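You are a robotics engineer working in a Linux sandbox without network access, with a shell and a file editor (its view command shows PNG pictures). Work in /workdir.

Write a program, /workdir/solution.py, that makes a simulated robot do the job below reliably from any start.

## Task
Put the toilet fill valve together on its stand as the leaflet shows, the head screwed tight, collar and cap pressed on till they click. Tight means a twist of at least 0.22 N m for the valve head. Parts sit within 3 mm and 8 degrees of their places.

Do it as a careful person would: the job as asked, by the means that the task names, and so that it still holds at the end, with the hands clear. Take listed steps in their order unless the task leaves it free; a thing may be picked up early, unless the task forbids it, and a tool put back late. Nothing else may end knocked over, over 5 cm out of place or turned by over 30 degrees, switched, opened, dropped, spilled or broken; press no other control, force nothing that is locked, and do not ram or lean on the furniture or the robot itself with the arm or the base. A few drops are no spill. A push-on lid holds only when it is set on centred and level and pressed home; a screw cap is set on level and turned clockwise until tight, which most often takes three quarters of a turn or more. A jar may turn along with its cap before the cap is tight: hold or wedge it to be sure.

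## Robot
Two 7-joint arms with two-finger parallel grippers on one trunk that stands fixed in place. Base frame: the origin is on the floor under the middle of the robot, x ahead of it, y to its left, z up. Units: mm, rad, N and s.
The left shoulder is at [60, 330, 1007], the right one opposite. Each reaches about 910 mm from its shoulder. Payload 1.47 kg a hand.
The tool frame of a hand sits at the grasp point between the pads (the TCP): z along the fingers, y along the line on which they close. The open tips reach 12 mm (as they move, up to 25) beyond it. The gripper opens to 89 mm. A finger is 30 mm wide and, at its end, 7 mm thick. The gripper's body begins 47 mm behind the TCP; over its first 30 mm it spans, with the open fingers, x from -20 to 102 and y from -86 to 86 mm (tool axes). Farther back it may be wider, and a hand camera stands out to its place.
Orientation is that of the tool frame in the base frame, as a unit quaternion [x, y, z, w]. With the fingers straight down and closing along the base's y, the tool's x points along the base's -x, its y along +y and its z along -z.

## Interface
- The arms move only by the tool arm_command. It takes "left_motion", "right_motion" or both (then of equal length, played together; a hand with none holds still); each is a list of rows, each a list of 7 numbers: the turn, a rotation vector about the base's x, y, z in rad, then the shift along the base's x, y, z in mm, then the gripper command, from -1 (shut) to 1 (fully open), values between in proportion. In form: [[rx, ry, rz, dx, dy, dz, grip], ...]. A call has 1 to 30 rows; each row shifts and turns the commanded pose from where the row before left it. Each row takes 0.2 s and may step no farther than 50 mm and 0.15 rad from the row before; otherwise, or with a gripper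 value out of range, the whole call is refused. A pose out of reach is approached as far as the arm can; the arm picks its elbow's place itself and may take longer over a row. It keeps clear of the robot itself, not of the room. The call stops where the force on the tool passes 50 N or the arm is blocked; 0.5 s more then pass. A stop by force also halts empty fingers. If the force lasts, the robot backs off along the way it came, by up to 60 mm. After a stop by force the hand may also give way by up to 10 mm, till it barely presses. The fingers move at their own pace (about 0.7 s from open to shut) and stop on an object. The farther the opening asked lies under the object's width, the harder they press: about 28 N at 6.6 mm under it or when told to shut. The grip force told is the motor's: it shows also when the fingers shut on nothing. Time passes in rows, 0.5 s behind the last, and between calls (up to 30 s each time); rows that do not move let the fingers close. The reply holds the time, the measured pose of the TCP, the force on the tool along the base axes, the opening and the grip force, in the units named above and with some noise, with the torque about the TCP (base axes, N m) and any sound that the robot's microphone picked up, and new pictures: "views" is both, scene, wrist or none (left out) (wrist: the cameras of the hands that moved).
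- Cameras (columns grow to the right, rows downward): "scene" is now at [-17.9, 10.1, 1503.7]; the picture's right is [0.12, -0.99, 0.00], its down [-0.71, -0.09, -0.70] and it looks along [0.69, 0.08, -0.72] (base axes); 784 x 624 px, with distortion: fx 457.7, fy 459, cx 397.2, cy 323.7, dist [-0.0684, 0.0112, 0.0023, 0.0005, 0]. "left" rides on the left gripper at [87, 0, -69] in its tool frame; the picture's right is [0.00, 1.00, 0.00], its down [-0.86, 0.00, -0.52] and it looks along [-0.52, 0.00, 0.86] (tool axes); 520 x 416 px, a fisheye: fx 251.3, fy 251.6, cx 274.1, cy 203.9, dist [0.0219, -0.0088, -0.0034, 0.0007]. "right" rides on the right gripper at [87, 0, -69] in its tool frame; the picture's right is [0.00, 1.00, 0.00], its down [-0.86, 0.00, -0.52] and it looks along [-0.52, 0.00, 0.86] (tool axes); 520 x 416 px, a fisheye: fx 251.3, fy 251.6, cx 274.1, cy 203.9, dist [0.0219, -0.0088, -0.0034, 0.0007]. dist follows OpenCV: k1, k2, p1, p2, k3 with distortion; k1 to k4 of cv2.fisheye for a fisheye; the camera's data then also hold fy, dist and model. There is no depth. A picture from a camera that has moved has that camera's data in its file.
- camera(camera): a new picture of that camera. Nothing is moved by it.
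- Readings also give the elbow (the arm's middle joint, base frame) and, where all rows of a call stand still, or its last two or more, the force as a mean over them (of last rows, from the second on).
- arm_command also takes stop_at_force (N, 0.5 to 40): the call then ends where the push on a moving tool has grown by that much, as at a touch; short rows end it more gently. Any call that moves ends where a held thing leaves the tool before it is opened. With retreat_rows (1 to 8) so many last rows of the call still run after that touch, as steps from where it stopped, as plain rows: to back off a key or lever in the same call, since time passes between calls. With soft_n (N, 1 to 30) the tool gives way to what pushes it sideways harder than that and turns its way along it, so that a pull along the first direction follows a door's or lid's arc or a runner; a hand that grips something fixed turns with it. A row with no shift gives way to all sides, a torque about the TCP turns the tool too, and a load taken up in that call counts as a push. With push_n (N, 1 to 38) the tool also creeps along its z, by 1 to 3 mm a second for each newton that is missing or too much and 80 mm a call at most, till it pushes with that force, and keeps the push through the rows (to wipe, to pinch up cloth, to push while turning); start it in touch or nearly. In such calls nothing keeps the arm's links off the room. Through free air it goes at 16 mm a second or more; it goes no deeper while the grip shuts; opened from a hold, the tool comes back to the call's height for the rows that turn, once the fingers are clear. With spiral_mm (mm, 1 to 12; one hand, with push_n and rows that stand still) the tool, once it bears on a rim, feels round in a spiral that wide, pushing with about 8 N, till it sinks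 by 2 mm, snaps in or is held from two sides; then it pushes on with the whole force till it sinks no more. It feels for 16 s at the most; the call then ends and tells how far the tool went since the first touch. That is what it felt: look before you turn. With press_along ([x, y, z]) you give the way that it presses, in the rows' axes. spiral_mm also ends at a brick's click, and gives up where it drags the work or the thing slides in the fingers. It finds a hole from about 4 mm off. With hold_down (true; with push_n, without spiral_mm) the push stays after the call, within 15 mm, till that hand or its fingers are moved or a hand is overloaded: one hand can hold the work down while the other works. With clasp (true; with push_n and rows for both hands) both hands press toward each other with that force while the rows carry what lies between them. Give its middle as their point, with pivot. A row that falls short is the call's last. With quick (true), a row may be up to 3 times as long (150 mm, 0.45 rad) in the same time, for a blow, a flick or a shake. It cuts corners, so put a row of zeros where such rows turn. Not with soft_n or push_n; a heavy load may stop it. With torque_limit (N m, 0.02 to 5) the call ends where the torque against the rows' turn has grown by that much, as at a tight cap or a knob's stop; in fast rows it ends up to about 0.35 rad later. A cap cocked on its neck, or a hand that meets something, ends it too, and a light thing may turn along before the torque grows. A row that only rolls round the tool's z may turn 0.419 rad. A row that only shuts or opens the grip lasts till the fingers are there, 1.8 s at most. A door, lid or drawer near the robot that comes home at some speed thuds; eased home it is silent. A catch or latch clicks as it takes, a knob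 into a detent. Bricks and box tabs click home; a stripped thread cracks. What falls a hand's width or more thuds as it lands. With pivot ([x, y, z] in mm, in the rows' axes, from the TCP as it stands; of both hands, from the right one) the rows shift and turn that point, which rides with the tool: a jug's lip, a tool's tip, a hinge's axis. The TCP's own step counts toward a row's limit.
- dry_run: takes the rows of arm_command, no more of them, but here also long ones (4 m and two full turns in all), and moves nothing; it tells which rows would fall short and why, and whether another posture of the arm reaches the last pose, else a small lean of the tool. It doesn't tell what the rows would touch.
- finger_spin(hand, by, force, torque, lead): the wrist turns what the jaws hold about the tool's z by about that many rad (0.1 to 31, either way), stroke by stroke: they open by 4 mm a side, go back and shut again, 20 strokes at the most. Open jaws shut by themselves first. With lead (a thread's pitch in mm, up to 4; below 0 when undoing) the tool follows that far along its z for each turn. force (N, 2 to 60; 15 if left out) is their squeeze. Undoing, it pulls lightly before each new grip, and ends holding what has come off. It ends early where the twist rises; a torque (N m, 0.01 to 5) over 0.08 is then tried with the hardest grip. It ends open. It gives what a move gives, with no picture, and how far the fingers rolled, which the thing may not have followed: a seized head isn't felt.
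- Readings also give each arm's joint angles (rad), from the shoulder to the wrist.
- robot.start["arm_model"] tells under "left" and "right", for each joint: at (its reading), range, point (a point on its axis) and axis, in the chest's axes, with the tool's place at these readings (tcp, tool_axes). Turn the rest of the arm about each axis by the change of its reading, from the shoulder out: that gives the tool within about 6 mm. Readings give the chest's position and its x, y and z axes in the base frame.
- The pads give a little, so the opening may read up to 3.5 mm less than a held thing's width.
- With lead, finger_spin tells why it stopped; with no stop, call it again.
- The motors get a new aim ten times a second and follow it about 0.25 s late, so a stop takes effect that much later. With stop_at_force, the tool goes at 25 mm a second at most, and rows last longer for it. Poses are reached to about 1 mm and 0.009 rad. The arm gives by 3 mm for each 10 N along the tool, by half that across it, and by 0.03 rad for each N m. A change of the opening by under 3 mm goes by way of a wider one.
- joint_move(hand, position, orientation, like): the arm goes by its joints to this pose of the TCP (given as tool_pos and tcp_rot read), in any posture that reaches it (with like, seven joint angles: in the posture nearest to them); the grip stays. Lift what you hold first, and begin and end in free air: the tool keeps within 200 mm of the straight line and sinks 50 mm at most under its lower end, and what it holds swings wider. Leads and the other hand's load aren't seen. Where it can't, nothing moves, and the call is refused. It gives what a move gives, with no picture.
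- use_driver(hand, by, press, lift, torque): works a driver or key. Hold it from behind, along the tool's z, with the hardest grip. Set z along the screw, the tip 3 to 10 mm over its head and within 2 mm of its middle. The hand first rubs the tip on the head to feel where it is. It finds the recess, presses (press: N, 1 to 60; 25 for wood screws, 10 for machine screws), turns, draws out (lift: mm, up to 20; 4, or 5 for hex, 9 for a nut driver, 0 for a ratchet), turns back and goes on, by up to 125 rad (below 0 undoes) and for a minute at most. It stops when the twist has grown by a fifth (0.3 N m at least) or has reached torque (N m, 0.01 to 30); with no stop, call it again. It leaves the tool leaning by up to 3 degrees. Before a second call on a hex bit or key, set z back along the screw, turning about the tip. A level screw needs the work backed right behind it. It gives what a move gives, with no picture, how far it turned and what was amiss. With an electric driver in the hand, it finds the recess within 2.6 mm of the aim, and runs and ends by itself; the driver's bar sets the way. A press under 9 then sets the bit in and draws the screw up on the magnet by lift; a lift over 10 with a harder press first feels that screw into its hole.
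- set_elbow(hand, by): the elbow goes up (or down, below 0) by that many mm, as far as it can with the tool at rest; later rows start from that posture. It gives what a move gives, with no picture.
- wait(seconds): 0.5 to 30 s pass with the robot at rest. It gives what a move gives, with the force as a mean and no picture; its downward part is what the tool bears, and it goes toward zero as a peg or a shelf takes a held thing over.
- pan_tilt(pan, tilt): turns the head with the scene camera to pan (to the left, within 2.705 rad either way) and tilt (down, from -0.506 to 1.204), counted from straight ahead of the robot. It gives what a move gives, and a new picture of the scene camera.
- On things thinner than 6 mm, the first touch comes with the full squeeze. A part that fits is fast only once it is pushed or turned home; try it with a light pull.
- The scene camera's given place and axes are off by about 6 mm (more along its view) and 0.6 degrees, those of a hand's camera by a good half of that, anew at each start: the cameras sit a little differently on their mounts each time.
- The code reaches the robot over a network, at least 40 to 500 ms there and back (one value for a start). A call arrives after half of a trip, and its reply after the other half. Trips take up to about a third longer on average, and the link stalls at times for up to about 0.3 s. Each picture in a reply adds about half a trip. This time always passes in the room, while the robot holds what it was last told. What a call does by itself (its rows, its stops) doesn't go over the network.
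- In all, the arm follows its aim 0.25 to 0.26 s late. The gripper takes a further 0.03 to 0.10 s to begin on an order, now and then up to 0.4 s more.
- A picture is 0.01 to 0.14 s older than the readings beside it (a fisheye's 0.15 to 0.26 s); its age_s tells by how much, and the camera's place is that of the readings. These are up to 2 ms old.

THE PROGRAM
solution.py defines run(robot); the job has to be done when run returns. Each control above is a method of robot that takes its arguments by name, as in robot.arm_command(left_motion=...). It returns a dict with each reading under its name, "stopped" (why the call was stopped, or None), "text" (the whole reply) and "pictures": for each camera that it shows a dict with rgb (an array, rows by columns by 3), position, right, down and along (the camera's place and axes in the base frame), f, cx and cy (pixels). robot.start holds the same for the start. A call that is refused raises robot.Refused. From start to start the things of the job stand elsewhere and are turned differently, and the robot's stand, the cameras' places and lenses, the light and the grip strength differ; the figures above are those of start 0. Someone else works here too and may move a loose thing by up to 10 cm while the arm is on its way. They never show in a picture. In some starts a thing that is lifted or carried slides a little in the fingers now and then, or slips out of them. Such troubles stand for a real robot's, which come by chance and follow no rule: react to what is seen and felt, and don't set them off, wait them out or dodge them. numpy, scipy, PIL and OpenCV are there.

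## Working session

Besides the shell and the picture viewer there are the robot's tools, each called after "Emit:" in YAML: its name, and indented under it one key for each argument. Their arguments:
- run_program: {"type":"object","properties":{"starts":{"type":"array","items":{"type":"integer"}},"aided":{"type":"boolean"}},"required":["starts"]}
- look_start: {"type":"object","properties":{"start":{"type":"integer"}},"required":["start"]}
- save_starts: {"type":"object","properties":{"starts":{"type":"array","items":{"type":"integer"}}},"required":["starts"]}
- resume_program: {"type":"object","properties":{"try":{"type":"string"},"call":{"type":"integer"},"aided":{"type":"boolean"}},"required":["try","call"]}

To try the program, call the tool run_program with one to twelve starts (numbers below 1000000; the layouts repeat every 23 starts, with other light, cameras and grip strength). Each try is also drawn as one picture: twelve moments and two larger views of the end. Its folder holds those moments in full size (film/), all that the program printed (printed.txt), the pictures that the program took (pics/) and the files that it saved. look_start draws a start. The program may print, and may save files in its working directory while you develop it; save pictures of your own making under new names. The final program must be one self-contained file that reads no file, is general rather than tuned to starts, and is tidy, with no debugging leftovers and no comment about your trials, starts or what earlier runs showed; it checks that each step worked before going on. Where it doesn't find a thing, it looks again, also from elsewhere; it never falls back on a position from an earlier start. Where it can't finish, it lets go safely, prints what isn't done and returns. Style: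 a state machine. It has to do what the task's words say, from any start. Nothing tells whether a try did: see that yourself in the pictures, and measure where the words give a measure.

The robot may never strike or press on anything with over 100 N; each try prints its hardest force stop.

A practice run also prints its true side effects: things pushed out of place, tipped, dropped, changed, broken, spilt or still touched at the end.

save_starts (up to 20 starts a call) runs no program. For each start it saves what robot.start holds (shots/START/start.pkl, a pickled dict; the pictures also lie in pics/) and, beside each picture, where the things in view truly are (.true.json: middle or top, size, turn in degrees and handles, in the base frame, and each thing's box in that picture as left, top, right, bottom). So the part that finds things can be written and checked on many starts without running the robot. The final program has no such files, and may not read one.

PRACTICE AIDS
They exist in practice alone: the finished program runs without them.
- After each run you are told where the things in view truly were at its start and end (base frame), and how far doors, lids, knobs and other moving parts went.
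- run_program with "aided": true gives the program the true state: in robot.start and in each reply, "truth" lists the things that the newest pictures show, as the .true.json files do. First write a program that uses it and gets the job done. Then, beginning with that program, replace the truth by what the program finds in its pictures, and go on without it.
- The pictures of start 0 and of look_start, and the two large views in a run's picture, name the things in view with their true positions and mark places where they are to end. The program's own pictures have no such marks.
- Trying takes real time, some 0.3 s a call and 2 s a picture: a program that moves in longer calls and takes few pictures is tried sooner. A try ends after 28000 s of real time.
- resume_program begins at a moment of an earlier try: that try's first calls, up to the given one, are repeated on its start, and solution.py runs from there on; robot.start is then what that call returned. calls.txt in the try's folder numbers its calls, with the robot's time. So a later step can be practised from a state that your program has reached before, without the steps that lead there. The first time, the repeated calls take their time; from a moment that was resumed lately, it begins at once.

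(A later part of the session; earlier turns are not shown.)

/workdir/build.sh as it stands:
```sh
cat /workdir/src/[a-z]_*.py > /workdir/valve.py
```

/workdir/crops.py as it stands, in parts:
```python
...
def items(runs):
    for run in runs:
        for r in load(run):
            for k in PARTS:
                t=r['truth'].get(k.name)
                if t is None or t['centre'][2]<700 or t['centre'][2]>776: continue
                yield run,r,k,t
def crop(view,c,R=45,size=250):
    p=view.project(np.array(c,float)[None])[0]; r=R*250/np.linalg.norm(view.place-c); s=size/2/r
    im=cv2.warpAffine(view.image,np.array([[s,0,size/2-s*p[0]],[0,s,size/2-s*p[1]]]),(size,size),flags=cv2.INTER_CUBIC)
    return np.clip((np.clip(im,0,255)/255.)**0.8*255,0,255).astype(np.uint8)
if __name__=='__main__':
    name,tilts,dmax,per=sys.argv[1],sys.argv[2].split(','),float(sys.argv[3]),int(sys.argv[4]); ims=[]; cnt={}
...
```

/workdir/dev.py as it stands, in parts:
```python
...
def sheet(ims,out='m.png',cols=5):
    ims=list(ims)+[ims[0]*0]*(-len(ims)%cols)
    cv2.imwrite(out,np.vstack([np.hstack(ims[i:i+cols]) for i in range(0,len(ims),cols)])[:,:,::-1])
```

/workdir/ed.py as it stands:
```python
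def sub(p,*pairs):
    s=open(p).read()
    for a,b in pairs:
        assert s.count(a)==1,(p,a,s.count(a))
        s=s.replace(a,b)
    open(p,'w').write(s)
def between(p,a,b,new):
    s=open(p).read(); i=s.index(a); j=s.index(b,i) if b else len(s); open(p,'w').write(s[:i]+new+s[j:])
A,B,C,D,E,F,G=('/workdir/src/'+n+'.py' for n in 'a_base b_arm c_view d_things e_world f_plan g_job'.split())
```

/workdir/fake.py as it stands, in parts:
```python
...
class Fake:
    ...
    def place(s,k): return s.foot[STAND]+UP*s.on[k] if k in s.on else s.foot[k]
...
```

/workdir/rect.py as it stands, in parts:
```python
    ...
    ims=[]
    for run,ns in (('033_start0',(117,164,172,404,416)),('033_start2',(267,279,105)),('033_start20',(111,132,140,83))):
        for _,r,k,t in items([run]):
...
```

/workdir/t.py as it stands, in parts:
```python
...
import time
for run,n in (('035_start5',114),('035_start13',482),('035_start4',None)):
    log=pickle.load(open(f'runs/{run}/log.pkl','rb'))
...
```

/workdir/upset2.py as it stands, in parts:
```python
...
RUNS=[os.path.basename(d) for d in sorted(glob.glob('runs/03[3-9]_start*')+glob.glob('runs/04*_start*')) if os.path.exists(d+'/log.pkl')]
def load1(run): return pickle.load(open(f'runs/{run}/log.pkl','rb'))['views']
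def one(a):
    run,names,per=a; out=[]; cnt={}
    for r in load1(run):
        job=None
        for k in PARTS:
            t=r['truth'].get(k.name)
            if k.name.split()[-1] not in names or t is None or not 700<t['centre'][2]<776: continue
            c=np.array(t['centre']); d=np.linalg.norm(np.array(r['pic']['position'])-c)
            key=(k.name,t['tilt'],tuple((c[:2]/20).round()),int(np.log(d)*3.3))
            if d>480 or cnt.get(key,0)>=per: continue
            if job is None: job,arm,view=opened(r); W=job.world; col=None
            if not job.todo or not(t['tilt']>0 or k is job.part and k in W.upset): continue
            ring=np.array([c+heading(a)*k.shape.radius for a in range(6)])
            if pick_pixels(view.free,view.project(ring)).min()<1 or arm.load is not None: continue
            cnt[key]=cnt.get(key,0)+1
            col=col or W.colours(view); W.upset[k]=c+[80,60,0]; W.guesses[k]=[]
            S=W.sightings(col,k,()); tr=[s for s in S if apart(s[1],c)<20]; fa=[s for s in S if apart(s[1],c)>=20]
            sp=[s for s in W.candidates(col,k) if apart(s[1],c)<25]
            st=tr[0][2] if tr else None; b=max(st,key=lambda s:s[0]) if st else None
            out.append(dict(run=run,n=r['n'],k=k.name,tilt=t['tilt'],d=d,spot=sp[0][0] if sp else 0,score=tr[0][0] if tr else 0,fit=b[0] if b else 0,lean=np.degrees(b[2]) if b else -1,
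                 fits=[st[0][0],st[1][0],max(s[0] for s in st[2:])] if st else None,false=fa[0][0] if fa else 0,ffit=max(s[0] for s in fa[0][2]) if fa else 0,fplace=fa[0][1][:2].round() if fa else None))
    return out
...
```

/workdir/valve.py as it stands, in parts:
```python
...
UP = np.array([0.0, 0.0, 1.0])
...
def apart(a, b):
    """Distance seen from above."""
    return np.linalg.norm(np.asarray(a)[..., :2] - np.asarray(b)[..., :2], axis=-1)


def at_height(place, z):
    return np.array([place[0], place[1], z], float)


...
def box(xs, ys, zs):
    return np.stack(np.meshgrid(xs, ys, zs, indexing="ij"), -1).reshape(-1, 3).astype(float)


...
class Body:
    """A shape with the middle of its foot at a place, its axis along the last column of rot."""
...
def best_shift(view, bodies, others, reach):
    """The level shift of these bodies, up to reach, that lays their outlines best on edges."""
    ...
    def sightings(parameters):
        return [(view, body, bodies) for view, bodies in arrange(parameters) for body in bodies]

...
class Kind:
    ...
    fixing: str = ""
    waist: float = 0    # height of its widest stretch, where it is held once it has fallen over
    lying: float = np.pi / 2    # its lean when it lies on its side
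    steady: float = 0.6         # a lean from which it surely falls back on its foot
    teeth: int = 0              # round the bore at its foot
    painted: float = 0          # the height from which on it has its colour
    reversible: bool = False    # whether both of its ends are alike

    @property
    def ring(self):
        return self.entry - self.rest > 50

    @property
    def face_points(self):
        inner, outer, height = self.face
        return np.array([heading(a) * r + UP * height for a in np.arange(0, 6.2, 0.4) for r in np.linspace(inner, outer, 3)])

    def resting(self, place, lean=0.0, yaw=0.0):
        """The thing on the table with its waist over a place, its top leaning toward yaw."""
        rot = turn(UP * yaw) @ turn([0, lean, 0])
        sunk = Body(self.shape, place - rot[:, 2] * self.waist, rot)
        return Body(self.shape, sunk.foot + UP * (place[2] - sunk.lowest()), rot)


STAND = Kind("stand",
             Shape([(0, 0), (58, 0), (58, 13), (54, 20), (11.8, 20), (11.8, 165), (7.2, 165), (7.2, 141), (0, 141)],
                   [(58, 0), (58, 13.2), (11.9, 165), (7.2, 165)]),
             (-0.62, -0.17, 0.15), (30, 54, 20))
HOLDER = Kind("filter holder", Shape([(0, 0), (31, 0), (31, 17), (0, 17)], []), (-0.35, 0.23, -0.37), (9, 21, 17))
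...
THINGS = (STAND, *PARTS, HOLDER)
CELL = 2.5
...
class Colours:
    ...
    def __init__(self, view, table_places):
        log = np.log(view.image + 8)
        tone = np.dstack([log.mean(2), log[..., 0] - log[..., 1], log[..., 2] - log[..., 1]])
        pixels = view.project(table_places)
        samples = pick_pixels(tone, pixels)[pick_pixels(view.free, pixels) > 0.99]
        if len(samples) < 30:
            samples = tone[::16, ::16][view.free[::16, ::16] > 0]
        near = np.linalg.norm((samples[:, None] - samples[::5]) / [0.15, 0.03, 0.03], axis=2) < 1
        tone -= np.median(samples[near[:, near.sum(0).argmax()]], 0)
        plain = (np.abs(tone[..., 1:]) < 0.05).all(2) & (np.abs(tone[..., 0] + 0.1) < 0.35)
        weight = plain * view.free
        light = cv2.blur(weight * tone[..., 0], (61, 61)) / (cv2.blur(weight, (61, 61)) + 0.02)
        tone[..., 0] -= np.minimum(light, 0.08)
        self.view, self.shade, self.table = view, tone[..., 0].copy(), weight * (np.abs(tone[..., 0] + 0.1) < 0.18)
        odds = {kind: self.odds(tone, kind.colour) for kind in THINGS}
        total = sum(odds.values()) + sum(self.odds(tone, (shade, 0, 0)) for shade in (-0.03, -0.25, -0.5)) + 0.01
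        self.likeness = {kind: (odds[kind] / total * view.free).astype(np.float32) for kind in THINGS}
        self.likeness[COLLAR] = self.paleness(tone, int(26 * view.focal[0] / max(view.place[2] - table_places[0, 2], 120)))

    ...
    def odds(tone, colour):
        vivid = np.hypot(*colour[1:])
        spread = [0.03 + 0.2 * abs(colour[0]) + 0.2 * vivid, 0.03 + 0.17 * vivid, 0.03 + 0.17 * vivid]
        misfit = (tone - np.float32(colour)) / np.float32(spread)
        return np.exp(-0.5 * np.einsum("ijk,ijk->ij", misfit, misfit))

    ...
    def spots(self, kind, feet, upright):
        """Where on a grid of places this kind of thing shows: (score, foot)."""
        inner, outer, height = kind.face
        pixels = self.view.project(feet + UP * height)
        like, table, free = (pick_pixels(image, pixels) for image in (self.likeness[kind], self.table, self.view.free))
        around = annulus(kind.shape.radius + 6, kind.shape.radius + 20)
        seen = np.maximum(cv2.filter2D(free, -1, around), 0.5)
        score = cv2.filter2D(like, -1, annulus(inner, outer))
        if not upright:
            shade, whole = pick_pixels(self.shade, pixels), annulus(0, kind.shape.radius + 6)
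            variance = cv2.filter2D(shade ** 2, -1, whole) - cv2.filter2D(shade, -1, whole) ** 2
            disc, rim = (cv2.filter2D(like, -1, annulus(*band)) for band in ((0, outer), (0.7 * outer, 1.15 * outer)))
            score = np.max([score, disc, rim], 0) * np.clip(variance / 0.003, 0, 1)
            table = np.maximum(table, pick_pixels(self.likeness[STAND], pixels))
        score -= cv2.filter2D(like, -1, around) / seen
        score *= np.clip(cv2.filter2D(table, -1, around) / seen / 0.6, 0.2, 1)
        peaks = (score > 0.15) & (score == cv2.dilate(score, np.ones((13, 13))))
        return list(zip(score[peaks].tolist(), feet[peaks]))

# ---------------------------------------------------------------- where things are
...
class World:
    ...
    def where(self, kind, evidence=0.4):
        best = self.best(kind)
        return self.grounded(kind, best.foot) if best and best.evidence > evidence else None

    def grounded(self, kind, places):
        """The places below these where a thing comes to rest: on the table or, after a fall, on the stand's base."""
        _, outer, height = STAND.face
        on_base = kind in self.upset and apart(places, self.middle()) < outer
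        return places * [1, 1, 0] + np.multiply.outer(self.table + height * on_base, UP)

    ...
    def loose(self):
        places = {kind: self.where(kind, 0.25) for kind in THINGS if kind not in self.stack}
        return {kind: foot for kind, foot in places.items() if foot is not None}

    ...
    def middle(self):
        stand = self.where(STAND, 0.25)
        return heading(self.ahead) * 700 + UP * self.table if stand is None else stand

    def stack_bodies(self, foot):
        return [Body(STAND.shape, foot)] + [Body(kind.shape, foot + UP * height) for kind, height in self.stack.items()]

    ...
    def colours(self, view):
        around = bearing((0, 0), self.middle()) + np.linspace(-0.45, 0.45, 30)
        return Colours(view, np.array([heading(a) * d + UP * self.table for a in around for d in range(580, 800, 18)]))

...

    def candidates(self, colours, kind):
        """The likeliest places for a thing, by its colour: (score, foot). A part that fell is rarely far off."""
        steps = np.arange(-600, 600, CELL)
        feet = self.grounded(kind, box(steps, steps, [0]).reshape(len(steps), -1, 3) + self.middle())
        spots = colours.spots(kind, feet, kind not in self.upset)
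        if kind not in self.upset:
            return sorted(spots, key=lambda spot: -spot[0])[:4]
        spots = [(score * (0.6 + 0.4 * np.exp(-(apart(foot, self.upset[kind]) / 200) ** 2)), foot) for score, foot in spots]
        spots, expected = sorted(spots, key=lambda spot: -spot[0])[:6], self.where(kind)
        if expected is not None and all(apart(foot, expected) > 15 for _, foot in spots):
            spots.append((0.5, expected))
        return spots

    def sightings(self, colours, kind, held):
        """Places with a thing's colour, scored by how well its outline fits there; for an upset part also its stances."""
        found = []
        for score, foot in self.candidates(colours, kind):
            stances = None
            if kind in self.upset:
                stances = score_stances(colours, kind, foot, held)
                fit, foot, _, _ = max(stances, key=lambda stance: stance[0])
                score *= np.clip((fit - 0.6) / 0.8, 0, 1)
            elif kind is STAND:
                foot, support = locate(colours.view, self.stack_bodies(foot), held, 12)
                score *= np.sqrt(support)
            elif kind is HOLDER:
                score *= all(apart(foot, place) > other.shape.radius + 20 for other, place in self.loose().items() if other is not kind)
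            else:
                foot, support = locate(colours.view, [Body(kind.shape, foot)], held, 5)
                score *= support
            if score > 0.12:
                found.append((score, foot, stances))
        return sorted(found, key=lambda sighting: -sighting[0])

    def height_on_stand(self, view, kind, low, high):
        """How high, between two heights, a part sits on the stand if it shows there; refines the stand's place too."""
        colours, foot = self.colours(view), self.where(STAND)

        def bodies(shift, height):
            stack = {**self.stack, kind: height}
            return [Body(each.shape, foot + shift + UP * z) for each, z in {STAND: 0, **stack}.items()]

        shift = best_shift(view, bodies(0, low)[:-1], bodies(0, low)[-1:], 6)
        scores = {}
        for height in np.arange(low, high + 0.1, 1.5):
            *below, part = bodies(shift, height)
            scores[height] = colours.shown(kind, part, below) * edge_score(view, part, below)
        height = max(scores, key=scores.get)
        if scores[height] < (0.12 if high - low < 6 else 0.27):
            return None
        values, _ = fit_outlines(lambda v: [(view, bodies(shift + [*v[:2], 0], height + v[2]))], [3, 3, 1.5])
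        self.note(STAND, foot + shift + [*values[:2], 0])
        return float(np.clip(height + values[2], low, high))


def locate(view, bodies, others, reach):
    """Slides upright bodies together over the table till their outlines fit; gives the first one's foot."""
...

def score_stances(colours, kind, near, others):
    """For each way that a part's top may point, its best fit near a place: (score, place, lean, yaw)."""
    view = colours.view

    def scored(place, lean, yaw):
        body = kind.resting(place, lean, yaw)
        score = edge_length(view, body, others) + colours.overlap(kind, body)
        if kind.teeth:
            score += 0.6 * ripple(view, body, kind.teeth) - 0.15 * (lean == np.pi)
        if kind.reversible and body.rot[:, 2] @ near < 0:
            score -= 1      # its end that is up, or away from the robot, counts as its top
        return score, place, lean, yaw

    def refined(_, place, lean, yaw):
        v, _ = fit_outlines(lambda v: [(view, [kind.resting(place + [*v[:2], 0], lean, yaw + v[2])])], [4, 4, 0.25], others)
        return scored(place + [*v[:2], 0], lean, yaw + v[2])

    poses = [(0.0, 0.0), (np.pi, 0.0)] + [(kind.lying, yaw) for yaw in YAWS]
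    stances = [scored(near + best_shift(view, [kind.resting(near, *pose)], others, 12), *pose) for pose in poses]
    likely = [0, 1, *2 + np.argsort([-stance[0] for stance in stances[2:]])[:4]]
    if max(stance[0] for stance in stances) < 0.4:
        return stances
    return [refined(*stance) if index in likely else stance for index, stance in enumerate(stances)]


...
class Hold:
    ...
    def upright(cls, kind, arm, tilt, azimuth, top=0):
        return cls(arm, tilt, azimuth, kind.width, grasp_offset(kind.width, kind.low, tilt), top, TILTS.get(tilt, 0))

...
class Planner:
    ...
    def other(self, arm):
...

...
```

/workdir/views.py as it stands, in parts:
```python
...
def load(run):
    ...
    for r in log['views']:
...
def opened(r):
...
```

```bash
cd /workdir; export OMP_NUM_THREADS=1; python - <<'EOF'
from ed import *
sub(E,("""                score *= np.clip((fit - 0.6) / 0.8, 0, 1)
""","""                score *= np.clip((fit - 0.6) / 0.8, 0, 1) * (0.5 if self.taken(kind, foot, -8) else 1)
"""),
("""                score *= all(apart(foot, place) > other.shape.radius + 20 for other, place in self.loose().items() if other is not kind)
""","""                score *= not self.taken(kind, foot, 20)
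"""),
("""    def stack_bodies(self, foot):""","""    def taken(self, kind, place, margin):
        \"\"\"Whether another thing is known to stand at a place.\"\"\"
        return any(apart(place, foot) < other.shape.radius + margin for other, foot in self.loose().items() if other is not kind)

    def stack_bodies(self, foot):"""))
sub(E,("(0.5 if self.taken(kind, foot, -8) else 1)","(0.5 if foot[2] < self.table + 1 and self.taken(kind, foot, -8) else 1)"))
EOF
sh build.sh; time python upset2.py washer,cup,filter,head,seal,cap 1 | cut -c1-150
```

```text
35_start5    386 washer t  0 d151 spot 0.63 score 0.25 lean   0 fits [0.92 0.8  0.72] | false 0.00 fit 0.00 None 
35_start19  1005 washer t  0 d198 spot 0.78 score 0.78 lean 180 fits [1.68 1.84 0.33] | false 0.00 fit 0.00 None WRONG
34_start14    68 washer t  0 d319 spot 0.52 score 0.19 lean   0 fits [0.89 0.73 0.38] | false 0.00 fit 0.00 None 
34_start3     94 washer t  0 d320 spot 0.50 score 0.24 lean   0 fits [0.98 0.67 0.57] | false 0.00 fit 0.00 None 
34_start17    92 washer t  0 d320 spot 0.50 score 0.24 lean   0 fits [0.98 0.66 0.51] | false 0.00 fit 0.00 None 
34_start10    82 washer t  0 d323 spot 0.54 score 0.38 lean   0 fits [1.17 0.93 0.66] | false 0.00 fit 0.00 None 
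35_start13   144 washer t154 d309 spot 0.64 score 0.40 lean 180 fits [1.09 1.09 0.55] | false 0.00 fit 0.00 None 
35_start13   831 cup    t  0 d138 spot 0.29 score 0.21 lean   0 fits [ 1.18 -0.03  0.46] | false 0.00 fit 0.00 None 
35_start19   121 cup    t 90 d151 spot 0.61 score 0.28 lean  90 fits [ 0.2  -0.69  0.96] | false 0.00 fit 0.00 None 
35_start4    697 cup    t 90 d152 spot 0.00 score 0.00 lean  -1 fits 0 | false 0.00 fit 0.00 None 
35_start5    298 filter t 79 d149 spot 0.00 score 0.00 lean  -1 fits 0 | false 0.26 fit 0.83 [573.  87.] 
35_start1    232 filter t 79 d166 spot 0.53 score 0.37 lean  79 fits [0.1  0.35 1.16] | false 0.00 fit 0.00 None 
35_start1    227 filter t 79 d299 spot 0.56 score 0.32 lean  79 fits [0.59 0.15 1.06] | false 0.00 fit 0.00 None 
35_start19   947 filter t 79 d305 spot 0.54 score 0.39 lean  79 fits [0.11 0.07 1.18] | false 0.00 fit 0.00 None 
35_start16   980 filter t 79 d389 spot 0.39 score 0.39 lean  79 fits [0.59 0.25 1.67] | false 0.00 fit 0.00 None 
33_start0    373 filter t 79 d393 spot 0.55 score 0.26 lean  79 fits [0.51 0.05 0.99] | false 0.00 fit 0.00 None 
35_start7    854 filter t170 d278 spot 0.00 score 0.00 lean  -1 fits 0 | false 0.00 fit 0.00 None 
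35_start7    698 filter t170 d424 spot 0.32 score 0.16 lean  79 fits [0.51 0.08 0.99] | false 0.00 fit 0.00 None WRONG
35_start7    709 filter t170 d438 spot 0.25 score 0.00 lean  -1 fits 0 | false 0.00 fit 0.00 None 
35_start1    541 filter t180 d163 spot 0.00 score 0.00 lean  -1 fits 0 | false 0.00 fit 0.00 None 
33_start20   280 filter t180 d169 spot 0.21 score 0.21 lean 180 fits [0.29 1.43 0.63] | false 0.00 fit 0.00 None 
35_start1    530 filter t180 d174 spot 0.00 score 0.00 lean  -1 fits 0 | false 0.00 fit 0.00 None 
33_start20   260 filter t180 d186 spot 0.30 score 0.30 lean 180 fits [0.31 1.45 0.48] | false 0.00 fit 0.00 None 
35_start4    697 filter t180 d192 spot 0.29 score 0.00 lean  -1 fits 0 | false 0.00 fit 0.00 None 
35_start1    536 filter t180 d256 spot 0.20 score 0.00 lean  -1 fits 0 | false 0.00 fit 0.00 None 
33_start20   256 filter t180 d296 spot 0.27 score 0.26 lean 180 fits [0.85 1.37 0.49] | false 0.00 fit 0.00 None 
35_start4    643 filter t180 d315 spot 0.37 score 0.00 lean  -1 fits 0 | false 0.00 fit 0.00 None 
35_start4    502 filter t180 d318 spot 0.36 score 0.12 lean 180 fits [0.52 1.15 0.79] | false 0.00 fit 0.00 None 
35_start1    372 filter t180 d365 spot 0.00 score 0.00 lean  -1 fits 0 | false 0.00 fit 0.00 None 
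33_start20   252 filter t180 d394 spot 0.35 score 0.28 lean 180 fits [0.69 1.25 0.93] | false 0.00 fit 0.00 None 
33_start20   326 filter t180 d441 spot 0.39 score 0.37 lean 180 fits [0.43 1.36 0.95] | false 0.00 fit 0.00 None 
35_start1    380 filter t180 d447 spot 0.15 score 0.00 lean  -1 fits 0 | false 0.00 fit 0.00 None 
35_start4    552 filter t180 d468 spot 0.60 score 0.26 lean  79 fits [0.93 0.29 0.95] | false 0.00 fit 0.00 None WRONG
35_start9    357 cap    t  0 d369 spot 0.89 score 0.89 lean 180 fits [1.45 1.54 0.79] | false 0.00 fit 0.00 None WRONG
35_start13   357 cap    t 19 d160 spot 0.86 score 0.44 lean 180 fits [0.97 1.01 0.79] | false 0.00 fit 0.00 None WRONG
35_start13   352 cap    t 19 d285 spot 0.89 score 0.72 lean 180 fits [1.2  1.25 0.76] | false 0.00 fit 0.00 None WRONG
35_start9    192 cap    t 20 d158 spot 0.87 score 0.57 lean 180 fits [1.03 1.13 0.77] | false 0.17 fit 0.96 [800. 253.] WRONG
35_start9    179 cap    t 20 d339 spot 0.90 score 0.54 lean 180 fits [1.08 1.08 0.89] | false 0.15 fit 0.85 [767. 197.] WRONG
35_start5    844 cap    t180 d459 spot 0.60 score 0.55 lean   0 fits [1.34 1.23 1.01] | false 0.00 fit 0.00 None WRONG
35_start1    645 head   t  0 d189 spot 0.00 score 0.00 lean  -1 fits 0 | false 0.00 fit 0.00 None 
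35_start19   510 head   t 87 d136 spot 0.00 score 0.00 lean  -1 fits 0 | false 0.00 fit 0.00 None 
35_start1    628 head   t 87 d140 spot 0.46 score 0.32 lean  86 fits [0.42 0.49 1.15] | false 0.00 fit 0.00 None 
33_start2    261 head   t180 d292 spot 0.59 score 0.39 lean 180 fits [0.18 1.13 0.5 ] | false 0.00 fit 0.00 None 
33_start20   365 seal   t121 d297 spot 0.25 score 0.13 lean 121 fits [0.55 0.67 1.  ] | false 0.00 fit 0.00 None 
33_start20   356 seal   t121 d427 spot 0.58 score 0.40 lean 121 fits [0.21 0.1  1.15] | false 0.00 fit 0.00 None 
35_start13   807 seal   t121 d443 spot 0.49 score 0.31 lean 121 fits [0.53 0.28 1.11] | false 0.00 fit 0.00 None 
35_start5    144 seal   t121 d457 spot 0.43 score 0.00 lean  -1 fits 0 | false 0.00 fit 0.00 None 
47 of 334
real	6m16.476s
user	11m11.541s
sys	0m11.559s
```

```bash
cd /workdir; export OMP_NUM_THREADS=1; time python fake.py 1 0 0 | cut -c1-200
```

```text
(0, 100) ok   steps=77 calls=391 elbow=-377   
(1, 101) ok   steps=77 calls=383 elbow=-456   
(2, 102) ok   steps=76 calls=372 elbow=-370   
(3, 103) ok   steps=78 calls=405 elbow=-420   
(4, 104) ok   steps=76 calls=369 elbow=-366   
(5, 105) ok   steps=76 calls=375 elbow=-393   
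(6, 106) ok   steps=81 calls=417 elbow=-443   
(7, 107) ok   steps=77 calls=382 elbow=-365   
(8, 108) ok   steps=81 calls=413 elbow=-361   
(9, 109) ok   steps=77 calls=389 elbow=-367   
(10, 110) ok   steps=76 calls=365 elbow=-375   
(11, 111) ok   steps=76 calls=379 elbow=-427   
(12, 112) ok   steps=80 calls=406 elbow=-495   
(13, 113) ok   steps=77 calls=385 elbow=-467   
(14, 114) ok   steps=80 calls=405 elbow=-248   
(15, 115) ok   steps=80 calls=402 elbow=-378   
(16, 116) ok   steps=81 calls=423 elbow=-472   
(17, 117) ok   steps=78 calls=404 elbow=-425   
(18, 118) ok   steps=76 calls=372 elbow=-369   
(19, 119) ok   steps=76 calls=373 elbow=-249   
(20, 120) ok   steps=77 calls=389 elbow=-438   
(21, 121) ok   steps=76 calls=377 elbow=-481   
(22, 122) ok   steps=77 calls=379 elbow=-358   
real	2m51.756s
user	5m20.275s
sys	0m5.116s
```

```bash
cd /workdir; export OMP_NUM_THREADS=1; cat > likes.py <<'EOF'
from crops import *
import copy
def show(pairs,kind,R=40):
    ims=[]
    for run,ns in pairs:
        V={r['n']:r for r in pickle.load(open(f'runs/{run}/log.pkl','rb'))['views']}
        for n in ns:
            r=V[n]; job,arm,view=opened(r); W=job.world; col=W.colours(view); c=np.array(r['truth'][kind.name]['centre']); W.upset[kind]=c; W.guesses[kind]=[]
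            sp=[(round(s,2),round(float(apart(f,c)))) for s,f in W.candidates(col,kind)]
            st=score_stances(col,kind,W.grounded(kind,c),())
            print(run,n,sp,np.round([st[0][0],st[1][0],max(s[0] for s in st[2:])],2))
            for img in (view.image,np.dstack([col.likeness[kind]]*3)*255):
                v=copy.copy(view); v.image=img.astype(np.float32); im=crop(v,c,R,180); cv2.putText(im,f"{n}",(3,14),0,0.45,(255,255,0),1); ims.append(im)
    sheet(ims,cols=8)
if __name__=='__main__':
  show([('035_start1',[541,530,536,372,380,232,227]),('033_start20',[280,260,256,252]),('035_start4',[697,643,502]),('035_start5',[298]),('033_start0',[373])],FILTER)
EOF
python likes.py
```

```text
035_start1 541 [(np.float64(0.31), 28)] [-0.01  1.22  0.6 ]
035_start1 530 [(np.float64(0.32), 28)] [-0.1   1.25  0.65]
035_start1 536 [(np.float64(0.22), 14)] [0.41 1.02 0.27]
035_start1 372 [] [0.63 0.91 0.45]
035_start1 380 [(np.float64(0.17), 21)] [0.53 0.95 0.92]
035_start1 232 [(np.float64(0.58), 6)] [0.11 0.35 1.76]
035_start1 227 [(np.float64(0.61), 6), (np.float64(0.13), 531)] [0.59 0.17 1.04]
033_start20 280 [(np.float64(0.23), 11)] [0.32 1.44 0.63]
033_start20 260 [(np.float64(0.33), 4)] [0.31 1.47 0.49]
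033_start20 256 [(np.float64(0.3), 2), (np.float64(0.17), 561)] [0.85 1.36 0.44]
033_start20 252 [(np.float64(0.39), 12)] [0.78 1.25 0.93]
035_start4 697 [(np.float64(0.32), 10)] [0.14 1.16 0.63]
035_start4 643 [(np.float64(0.41), 6)] [0.76 1.14 0.72]
035_start4 502 [(np.float64(0.4), 5)] [0.73 1.2  0.84]
035_start5 298 [(np.float64(0.94), 29)] [-0.08  0.36  1.93]
033_start0 373 [(np.float64(0.61), 15), (np.float64(0.23), 541), (np.float64(0.19), 480)] [0.53 0.07 1.63]
```

View /workdir/m.png

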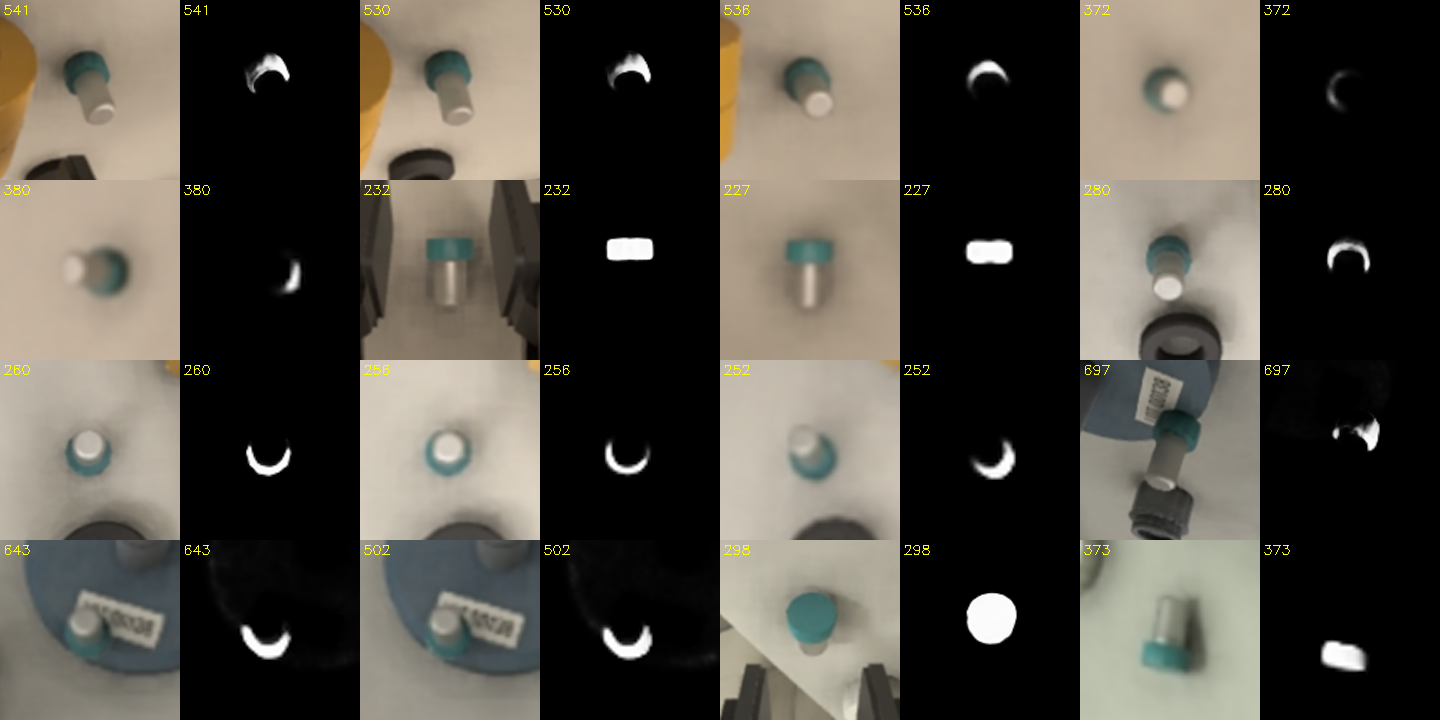

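```bash
cd /workdir; export OMP_NUM_THREADS=1; python - <<'EOF'
from ed import *
sub(D,("""        peaks = (score > 0.15) & (score == cv2.dilate(score, np.ones((13, 13))))
        return list(zip(score[peaks].tolist(), feet[peaks]))
""","""        peaks = (score > (0.15 if upright else 0.08)) & (score == cv2.dilate(score, np.ones((13, 13))))
        return list(zip(score[peaks].tolist(), feet[peaks]))
"""),
("""    @property
    def face_points(self):""","""    @property
    def vivid(self):
        return np.hypot(*self.colour[1:])

    @property
    def face_points(self):"""),
("""    def resting(self, place, lean=0.0, yaw=0.0):""","""    def colour_height(self, lean):
        \"\"\"How high above the table its colour shows when it rests at a lean.\"\"\"
        return {0: self.face[2], np.pi: self.shape.height - self.painted}.get(lean, 1.4 * self.shape.radius)

    def resting(self, place, lean=0.0, yaw=0.0):"""))
between(E,"    def candidates(self","    def height_on_stand(",'''    def sightings(self, colours, kind, held):
        """Places with a thing's colour, scored by how well its outline fits: (score, foot, an upset part's stances)."""
        steps = np.arange(-600, 600, CELL)
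        feet = self.grounded(kind, box(steps, steps, [0]).reshape(len(steps), -1, 3) + self.middle())
        spots = colours.spots(kind, feet, kind not in self.upset)
        found = (self.fallen_sightings if kind in self.upset else self.upright_sightings)(colours, kind, spots, held)
        return sorted((sighting for sighting in found if sighting[0] > 0.12), key=lambda sighting: -sighting[0])

    def upright_sightings(self, colours, kind, spots, held):
        for score, foot in sorted(spots, key=lambda spot: -spot[0])[:4]:
            if kind is STAND:
                foot, support = locate(colours.view, self.stack_bodies(foot), held, 12)
                yield score * np.sqrt(support), foot, None
            elif kind is not HOLDER:
                foot, support = locate(colours.view, [Body(kind.shape, foot)], held, 5)
                yield score * support, foot, None
            elif not self.taken(kind, foot, 20):
                yield score, foot, None

    def fallen_sightings(self, colours, kind, spots, held):
        """A part that fell is rarely far off, and may be where it is expected even if its colour hardly shows."""
        spots = [(np.sqrt(score) * (0.6 + 0.4 * np.exp(-(apart(foot, self.upset[kind]) / 200) ** 2)), foot) for score, foot in spots]
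        found, expected = [], self.where(kind)
        for score, foot in sorted(spots, key=lambda spot: -spot[0])[:6]:
            ray = foot + UP * kind.face[2] - colours.view.place
            stances = score_stances(colours, kind, foot, at_height(ray, 0) / ray[2], held)
            found.append(self.judged(kind, score, stances))
        if expected is not None and not any(score > 0.4 and apart(foot, expected) < 10 for score, foot, _ in found):
            found.append(self.judged(kind, 0.6, score_stances(colours, kind, expected, np.zeros(3), held)))
        return found

    def judged(self, kind, score, stances):
        fit, foot, _, _ = max(stances, key=lambda stance: stance[0])
        doubtful = foot[2] < self.table + 1 and self.taken(kind, foot, -8)
        return score * np.clip((fit - 0.7 + 0.5 * kind.vivid) / 0.8, 0, 1) * (0.5 if doubtful else 1), foot, stances

''')
sub(E,('''def score_stances(colours, kind, near, others):
    """For each way that a part's top may point, its best fit near a place: (score, place, lean, yaw)."""
''','''def score_stances(colours, kind, near, parallax, others):
    """For each way that a part's top may point, its best fit near a place: (score, place, lean, yaw).

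    The place is off by the parallax for each mm by which the part's colour shows higher than when it is upright.
    """
'''),
("""    stances = [scored(near + best_shift(view, [kind.resting(near, *pose)], others, 12), *pose) for pose in poses]
""","""    starts = [near + parallax * (kind.colour_height(lean) - kind.face[2]) for lean, _ in poses]
    stances = [scored(start + best_shift(view, [kind.resting(start, *pose)], others, 12), *pose) for start, pose in zip(starts, poses)]
"""))
sub(D,("""        odds = {kind: self.odds(tone, kind.colour) for kind in THINGS}""","""        odds = {kind: self.odds(tone, kind.colour) for kind in THINGS}"""))
sub('/workdir/upset2.py',("            sp=[s for s in W.candidates(col,k) if apart(s[1],c)<25]\n","            sp=[]\n"))
EOF
sh build.sh; time python upset2.py washer,collar,cup,filter,head,seal,cap 1 | grep -v "collar t180.*WRONG" | cut -c1-150
```

```text
Still running in the background as job /tmp/bash_jobs.1000/425d5dca4e4b (pid 6473).
```

```bash
J=/tmp/bash_jobs.1000/425d5dca4e4b; ls $J; cat $J/rc 2>/dev/null; cat $J/stdout; cat $J/stderr; ps aux | grep -c "upset2"
```

```text
pid
rc
stderr
stdout
waiter
0
35_start5    386 washer t  0 d151 spot 0.00 score 0.21 lean   0 fits [0.92 0.78 0.76] | false 0.00 fit 0.00 None 
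35_start19  1005 washer t  0 d198 spot 0.00 score 0.84 lean 180 fits [1.68 1.85 0.33] | false 0.00 fit 0.00 None WRONG
34_start14    68 washer t  0 d319 spot 0.00 score 0.17 lean   0 fits [0.89 0.74 0.41] | false 0.00 fit 0.00 None 
34_start3     94 washer t  0 d320 spot 0.00 score 0.24 lean   0 fits [0.98 0.69 0.44] | false 0.00 fit 0.00 None 
34_start17    92 washer t  0 d320 spot 0.00 score 0.24 lean   0 fits [0.98 0.61 0.35] | false 0.00 fit 0.00 None 
35_start13   186 washer t 90 d137 spot 0.00 score 0.00 lean  -1 fits 0 | false 0.00 fit 0.00 None 
35_start13   144 washer t154 d309 spot 0.00 score 0.38 lean 180 fits [1.09 1.1  0.49] | false 0.00 fit 0.00 None 
35_start19   121 cup    t 90 d151 spot 0.00 score 0.28 lean  90 fits [ 0.06 -0.93  0.68] | false 0.22 fit 0.56 [ 638. -241.] 
35_start4    697 cup    t 90 d152 spot 0.00 score 0.20 lean  90 fits [ 0.05 -0.98  0.58] | false 0.00 fit 0.00 None 
35_start7    854 filter t170 d278 spot 0.00 score 0.25 lean  79 fits [0.09 0.09 0.83] | false 0.00 fit 0.00 None WRONG
35_start7    698 filter t170 d424 spot 0.00 score 0.19 lean  79 fits [0.51 0.71 0.72] | false 0.31 fit 1.32 [1210.  343.] WRONG
35_start7    709 filter t170 d438 spot 0.00 score 0.00 lean  -1 fits 0 | false 0.28 fit 1.12 [1140.  203.] 
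35_start4    697 filter t180 d192 spot 0.00 score 0.00 lean  -1 fits 0 | false 0.16 fit 0.69 [686. -80.] 
35_start1    536 filter t180 d256 spot 0.00 score 0.30 lean 180 fits [0.42 1.01 0.37] | false 0.00 fit 0.00 None 
35_start4    643 filter t180 d315 spot 0.00 score 0.22 lean 180 fits [0.79 1.06 0.68] | false 0.00 fit 0.00 None 
35_start4    502 filter t180 d318 spot 0.00 score 0.25 lean 180 fits [0.52 1.13 0.79] | false 0.00 fit 0.00 None 
35_start1    372 filter t180 d365 spot 0.00 score 0.00 lean  -1 fits 0 | false 0.00 fit 0.00 None 
35_start1    380 filter t180 d447 spot 0.00 score 0.22 lean  79 fits [0.52 0.86 0.91] | false 0.00 fit 0.00 None WRONG
35_start4    552 filter t180 d468 spot 0.00 score 0.26 lean  79 fits [0.93 0.82 1.  ] | false 0.26 fit 1.22 [1190.  151.] WRONG
35_start5    496 collar t  0 d142 spot 0.00 score 0.00 lean  -1 fits 0 | false 0.00 fit 0.00 None 
35_start7    579 collar t 14 d304 spot 0.00 score 0.74 lean   0 fits [1.35 1.15 0.59] | false 0.58 fit 1.34 [797. 135.] 
35_start16   470 collar t 90 d147 spot 0.00 score 0.00 lean  -1 fits 0 | false 0.00 fit 0.00 None 
35_start5    525 collar t 90 d149 spot 0.00 score 0.37 lean  90 fits [0.13 0.02 1.4 ] | false 0.00 fit 0.00 None 
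35_start1    793 collar t 90 d226 spot 0.00 score 0.12 lean  90 fits [0.16 0.01 0.86] | false 0.50 fit 1.62 [886. -15.] 
35_start5    816 collar t 90 d227 spot 0.00 score 0.29 lean  90 fits [ 0.08 -0.04  1.04] | false 0.00 fit 0.00 None 
35_start16   465 collar t 90 d262 spot 0.00 score 0.26 lean  90 fits [0.18 0.04 1.  ] | false 0.00 fit 0.00 None 
35_start1   1025 collar t 90 d301 spot 0.00 score 0.26 lean  90 fits [0.22 0.06 1.01] | false 0.00 fit 0.00 None 
35_start5    844 collar t 90 d388 spot 0.00 score 0.16 lean  90 fits [0.42 0.25 0.87] | false 0.00 fit 0.00 None 
35_start16   480 collar t 90 d393 spot 0.00 score 0.69 lean  90 fits [0.33 0.18 1.9 ] | false 0.53 fit 1.58 [842.  23.] 
35_start1    771 collar t 90 d466 spot 0.00 score 0.00 lean  -1 fits 0 | false 0.00 fit 0.00 None 
35_start16   913 collar t180 d129 spot 0.00 score 0.00 lean  -1 fits 0 | false 0.00 fit 0.00 None 
35_start9    812 collar t180 d470 spot 0.00 score 0.00 lean  -1 fits 0 | false 0.00 fit 0.00 None 
35_start13   425 cap    t  0 d191 spot 0.00 score 0.90 lean   0 fits [1.65 0.99 0.59] | false 0.68 fit 1.26 [861.  75.] 
35_start13   429 cap    t  0 d294 spot 0.00 score 0.90 lean   0 fits [1.68 1.36 0.7 ] | false 0.66 fit 1.33 [845.  75.] 
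35_start9    357 cap    t  0 d369 spot 0.00 score 0.90 lean 180 fits [1.45 1.52 0.81] | false 0.16 fit 0.69 [772. 197.] WRONG
35_start13   357 cap    t 19 d160 spot 0.00 score 0.65 lean 180 fits [0.97 0.98 0.78] | false 0.00 fit 0.00 None WRONG
35_start13   352 cap    t 19 d285 spot 0.00 score 0.90 lean 180 fits [1.2  1.24 0.75] | false 0.00 fit 0.00 None WRONG
35_start9    192 cap    t 20 d158 spot 0.00 score 0.78 lean 180 fits [1.03 1.1  0.77] | false 0.20 fit 0.68 [789. 240.] WRONG
33_start20   418 cap    t180 d186 spot 0.00 score 0.82 lean 180 fits [0.91 1.78 0.79] | false 0.58 fit 1.23 [866.  45.] 
33_start0    404 cap    t180 d186 spot 0.00 score 0.83 lean 180 fits [0.81 1.78 0.79] | false 0.73 fit 1.13 [851. 165.] 
33_start2    425 cap    t180 d187 spot 0.00 score 0.79 lean 180 fits [1.04 1.82 0.79] | false 0.66 fit 1.24 [855. 149.] 
33_start20   409 cap    t180 d373 spot 0.00 score 0.81 lean 180 fits [1.23 1.57 0.99] | false 0.58 fit 1.55 [841.  51.] 
33_start0    392 cap    t180 d390 spot 0.00 score 0.84 lean 180 fits [1.51 1.85 1.  ] | false 0.67 fit 1.15 [832. 172.] 
33_start2    413 cap    t180 d393 spot 0.00 score 0.81 lean 180 fits [1.4  1.41 0.97] | false 0.63 fit 1.32 [840. 167.] 
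35_start5    844 cap    t180 d459 spot 0.00 score 0.74 lean   0 fits [1.34 1.23 1.03] | false 0.25 fit 0.74 [595. 250.] WRONG
35_start1    645 head   t  0 d189 spot 0.00 score 0.00 lean  -1 fits 0 | false 0.00 fit 0.00 None 
35_start19   510 head   t 87 d136 spot 0.00 score 0.24 lean  86 fits [0.55 0.49 0.91] | false 0.00 fit 0.00 None 
33_start20   365 seal   t121 d297 spot 0.00 score 0.32 lean 121 fits [0.55 0.66 0.81] | false 0.00 fit 0.00 None 
58 of 381

real	10m50.938s
user	20m25.373s
sys	0m35.928s
1
```

```bash
cd /workdir; export OMP_NUM_THREADS=1; python - <<'EOF'
from ed import *
sub(D,("""    @property
    def vivid(self):
        return np.hypot(*self.colour[1:])

""",""))
sub(E,("""        doubtful = foot[2] < self.table + 1 and self.taken(kind, foot, -8)
        return score * np.clip((fit - 0.7 + 0.5 * kind.vivid) / 0.8, 0, 1) * (0.5 if doubtful else 1), foot, stances
""","""        chance = 0.9 - 5 / kind.shape.radius        # the outline of a small part never fits as well
        doubtful = foot[2] < self.table + 1 and self.taken(kind, foot, -8)
        return score * np.clip((fit - chance) / 0.8, 0, 1) * (0.5 if doubtful else 1), foot, stances
"""))
EOF
sh build.sh; timeout 560 python fake.py 2 0.03 0.25 | cut -c1-330
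```

```text
(0, 200) ok   steps=130 calls=670 elbow=-377  ['move stand', 'drop washer 3.1', 'tumble washer 3.1->1.2 fall 11', 'drop cup 3.1', 'tumble cup 3.1->1.4 fall 0', 'tumble cup 1.6->0.2 fall 0', 'drop seal 0.0', 'drop seal 0.0', 'drop seal 2.1', 'tumble seal 2.1->0.7 fall 13'] {'the cone washer is not in the fingers as it should ': 1
(1, 201) ok   steps=118 calls=564 elbow=-456  ['move washer', 'move cup', 'drop filter 1.4', 'drop filter 3.1', 'drop filter 0.0', 'drop seal 2.1', 'tumble seal 2.1->0.7 fall 13', 'drop cap 0.0'] {'the inlet filter is not in the fingers as it should': 3, 'the valve seal is not in the fingers as it should b': 1, 'the valve cap is
(2, 202) ok   steps=85 calls=422 elbow=-370  ['drop washer 0.0', 'move stand'] {'the cone washer is not in the fingers as it should ': 1}
(3, 203) ok   steps=118 calls=650 elbow=-420  ['move washer', 'move stand', 'drop head 3.1', 'tumble head 3.1->1.4 fall 0', 'move seal', 'tumble head 1.5->0.4 fall 0', 'drop head 0.0', 'drop head 0.0', 'move head'] {'the valve head is not in the fingers as it should b': 3}
(4, 204) ok   steps=86 calls=430 elbow=-366  ['move stand', 'drop seal 0.0'] {'the valve seal is not in the fingers as it should b': 1}
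(5, 205) ok   steps=87 calls=434 elbow=-393  ['drop washer 3.1', 'move washer', 'tumble washer 3.1->1.2 fall 11'] {'the cone washer is not in the fingers as it should ': 1}
(6, 206) ok   steps=96 calls=501 elbow=-443  ['drop head 3.1', 'tumble head 3.1->1.4 fall 0', 'tumble head 1.5->0.1 fall 4'] {'the valve head is not in the fingers as it should b': 1}
(7, 207) ok   steps=82 calls=403 elbow=-365  ['move washer'] 
(8, 208) ok   steps=114 calls=581 elbow=-361  ['drop washer 3.1', 'tumble washer 3.1->1.2 fall 11', 'drop cap 1.6', 'drop cap 3.1', 'tumble cap 3.1->1.4 fall 0', 'tumble cap 1.6->0.5 fall 0'] {'the cone washer is not in the fingers as it should ': 1, 'the valve cap is not in the fingers as it should be': 2}
(9, 209) ok   steps=81 calls=431 elbow=-367  ['move stand', 'move head'] 
(10, 210) ok   steps=88 calls=421 elbow=-375  ['move washer', 'drop washer 0.0'] {'the cone washer is not in the fingers as it should ': 1}
(11, 211) ok   steps=107 calls=539 elbow=-427  ['drop washer 3.1', 'tumble washer 3.1->1.2 fall 11', 'drop collar 3.1', 'move collar', 'drop collar 1.6', 'tumble collar 1.6->0.5 fall 3'] {'the cone washer is not in the fingers as it should ': 1, 'the lock collar is not in the fingers as it should ': 2}
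(12, 212) ok   steps=108 calls=543 elbow=-495  ['drop collar 3.1', 'tumble collar 3.1->1.7 fall 2', 'drop collar 1.6', 'tumble collar 1.6->0.8 fall 0', 'move stand', 'drop cup 0.0'] {'the lock collar is not in the fingers as it should ': 2, 'the float cup is not in the fingers as it should be': 1}
(13, 213) ok   steps=141 calls=745 elbow=-467  ['drop filter 1.4', 'tumble filter 1.4->0.0 fall 0', 'drop filter 3.1', 'tumble filter 3.1->3.1 fall 0', 'tumble filter 3.1->3.1 fall 0', 'tumble filter 3.1->3.1 fall 0', 'tumble filter 3.1->3.1 fall 0', 'tumble filter 3.1->3.1 fall 0', 'drop filter 1.4', 'tumble filter 1.4->0.0 fal
(14, 214) ok   steps=94 calls=453 elbow=-228  ['move stand', 'drop collar 0.0', 'drop seal 0.0'] {'the lock collar is not in the fingers as it should ': 1, 'the valve seal is not in the fingers as it should b': 1}
(15, 215) ok   steps=138 calls=665 elbow=-378  ['move washer', 'drop cup 0.0', 'drop head 0.0', 'drop seal 0.0', 'drop seal 3.1', 'tumble seal 3.1->2.3 fall 0', 'tumble seal 2.1->0.7 fall 13', 'drop seal 0.0', 'drop seal 0.0', 'drop cap 1.6', 'tumble cap 1.6->0.5 fall 0'] {'the float cup is not in the fingers as it should be': 1
(16, 216) ok   steps=109 calls=539 elbow=-472  ['drop collar 0.0', 'drop collar 0.0', 'move collar', 'drop filter 0.0', 'drop cap 0.0'] {'the lock collar is not in the fingers as it should ': 2, 'the inlet filter is not in the fingers as it should': 1, 'the valve cap is not in the fingers as it should be': 1}
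(17, 217) ok   steps=86 calls=438 elbow=-425  ['move washer', 'drop collar 0.0', 'move head'] {'the lock collar is not in the fingers as it should ': 1}
(18, 218) ok   steps=137 calls=662 elbow=-369  ['drop washer 0.0', 'drop cap 0.0', 'drop cap 1.6', 'tumble cap 1.6->0.2 fall 7', 'drop cap 3.1', 'drop cap 1.6', 'tumble cap 1.6->0.2 fall 7', 'drop cap 3.1', 'tumble cap 3.1->1.7 fall 0', 'drop cap 0.0'] {'the cone washer is not in the fingers as it should ': 1, 'the valve cap is 
(19, 219) ok   steps=129 calls=652 elbow=-242  ['move stand', 'drop washer 3.1', 'tumble washer 3.1->1.2 fall 11', 'drop washer 3.1', 'drop washer 3.1', 'tumble washer 3.1->1.2 fall 11', 'drop washer 3.1', 'move stand', 'tumble washer 3.1->1.2 fall 11', 'move seal', 'drop cap 1.6', 'tumble cap 1.6->0.5 fall 6'] {'the cone washer
(20, 220) ok   steps=112 calls=565 elbow=-438  ['drop washer 3.1', 'move stand', 'tumble washer 3.1->1.2 fall 11', 'move cup', 'drop head 3.1', 'drop head 0.0', 'move seal'] {'the cone washer is not in the fingers as it should ': 1, 'the valve head is not in the fingers as it should b': 2}
(21, 221) ok   steps=111 calls=542 elbow=-481  ['drop head 0.0', 'drop seal 3.1', 'move stand', 'tumble seal 3.1->2.3 fall 0', 'move cap', 'tumble seal 2.1->0.7 fall 13', 'move seal', 'drop cap 0.0', 'move stand'] {'the valve head is not in the fingers as it should b': 1, 'the valve seal is not in the fingers as it should b': 1,
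(22, 222) ok   steps=95 calls=466 elbow=-358  ['drop washer 3.1', 'drop washer 0.0', 'move washer'] {'the cone washer is not in the fingers as it should ': 2}
```

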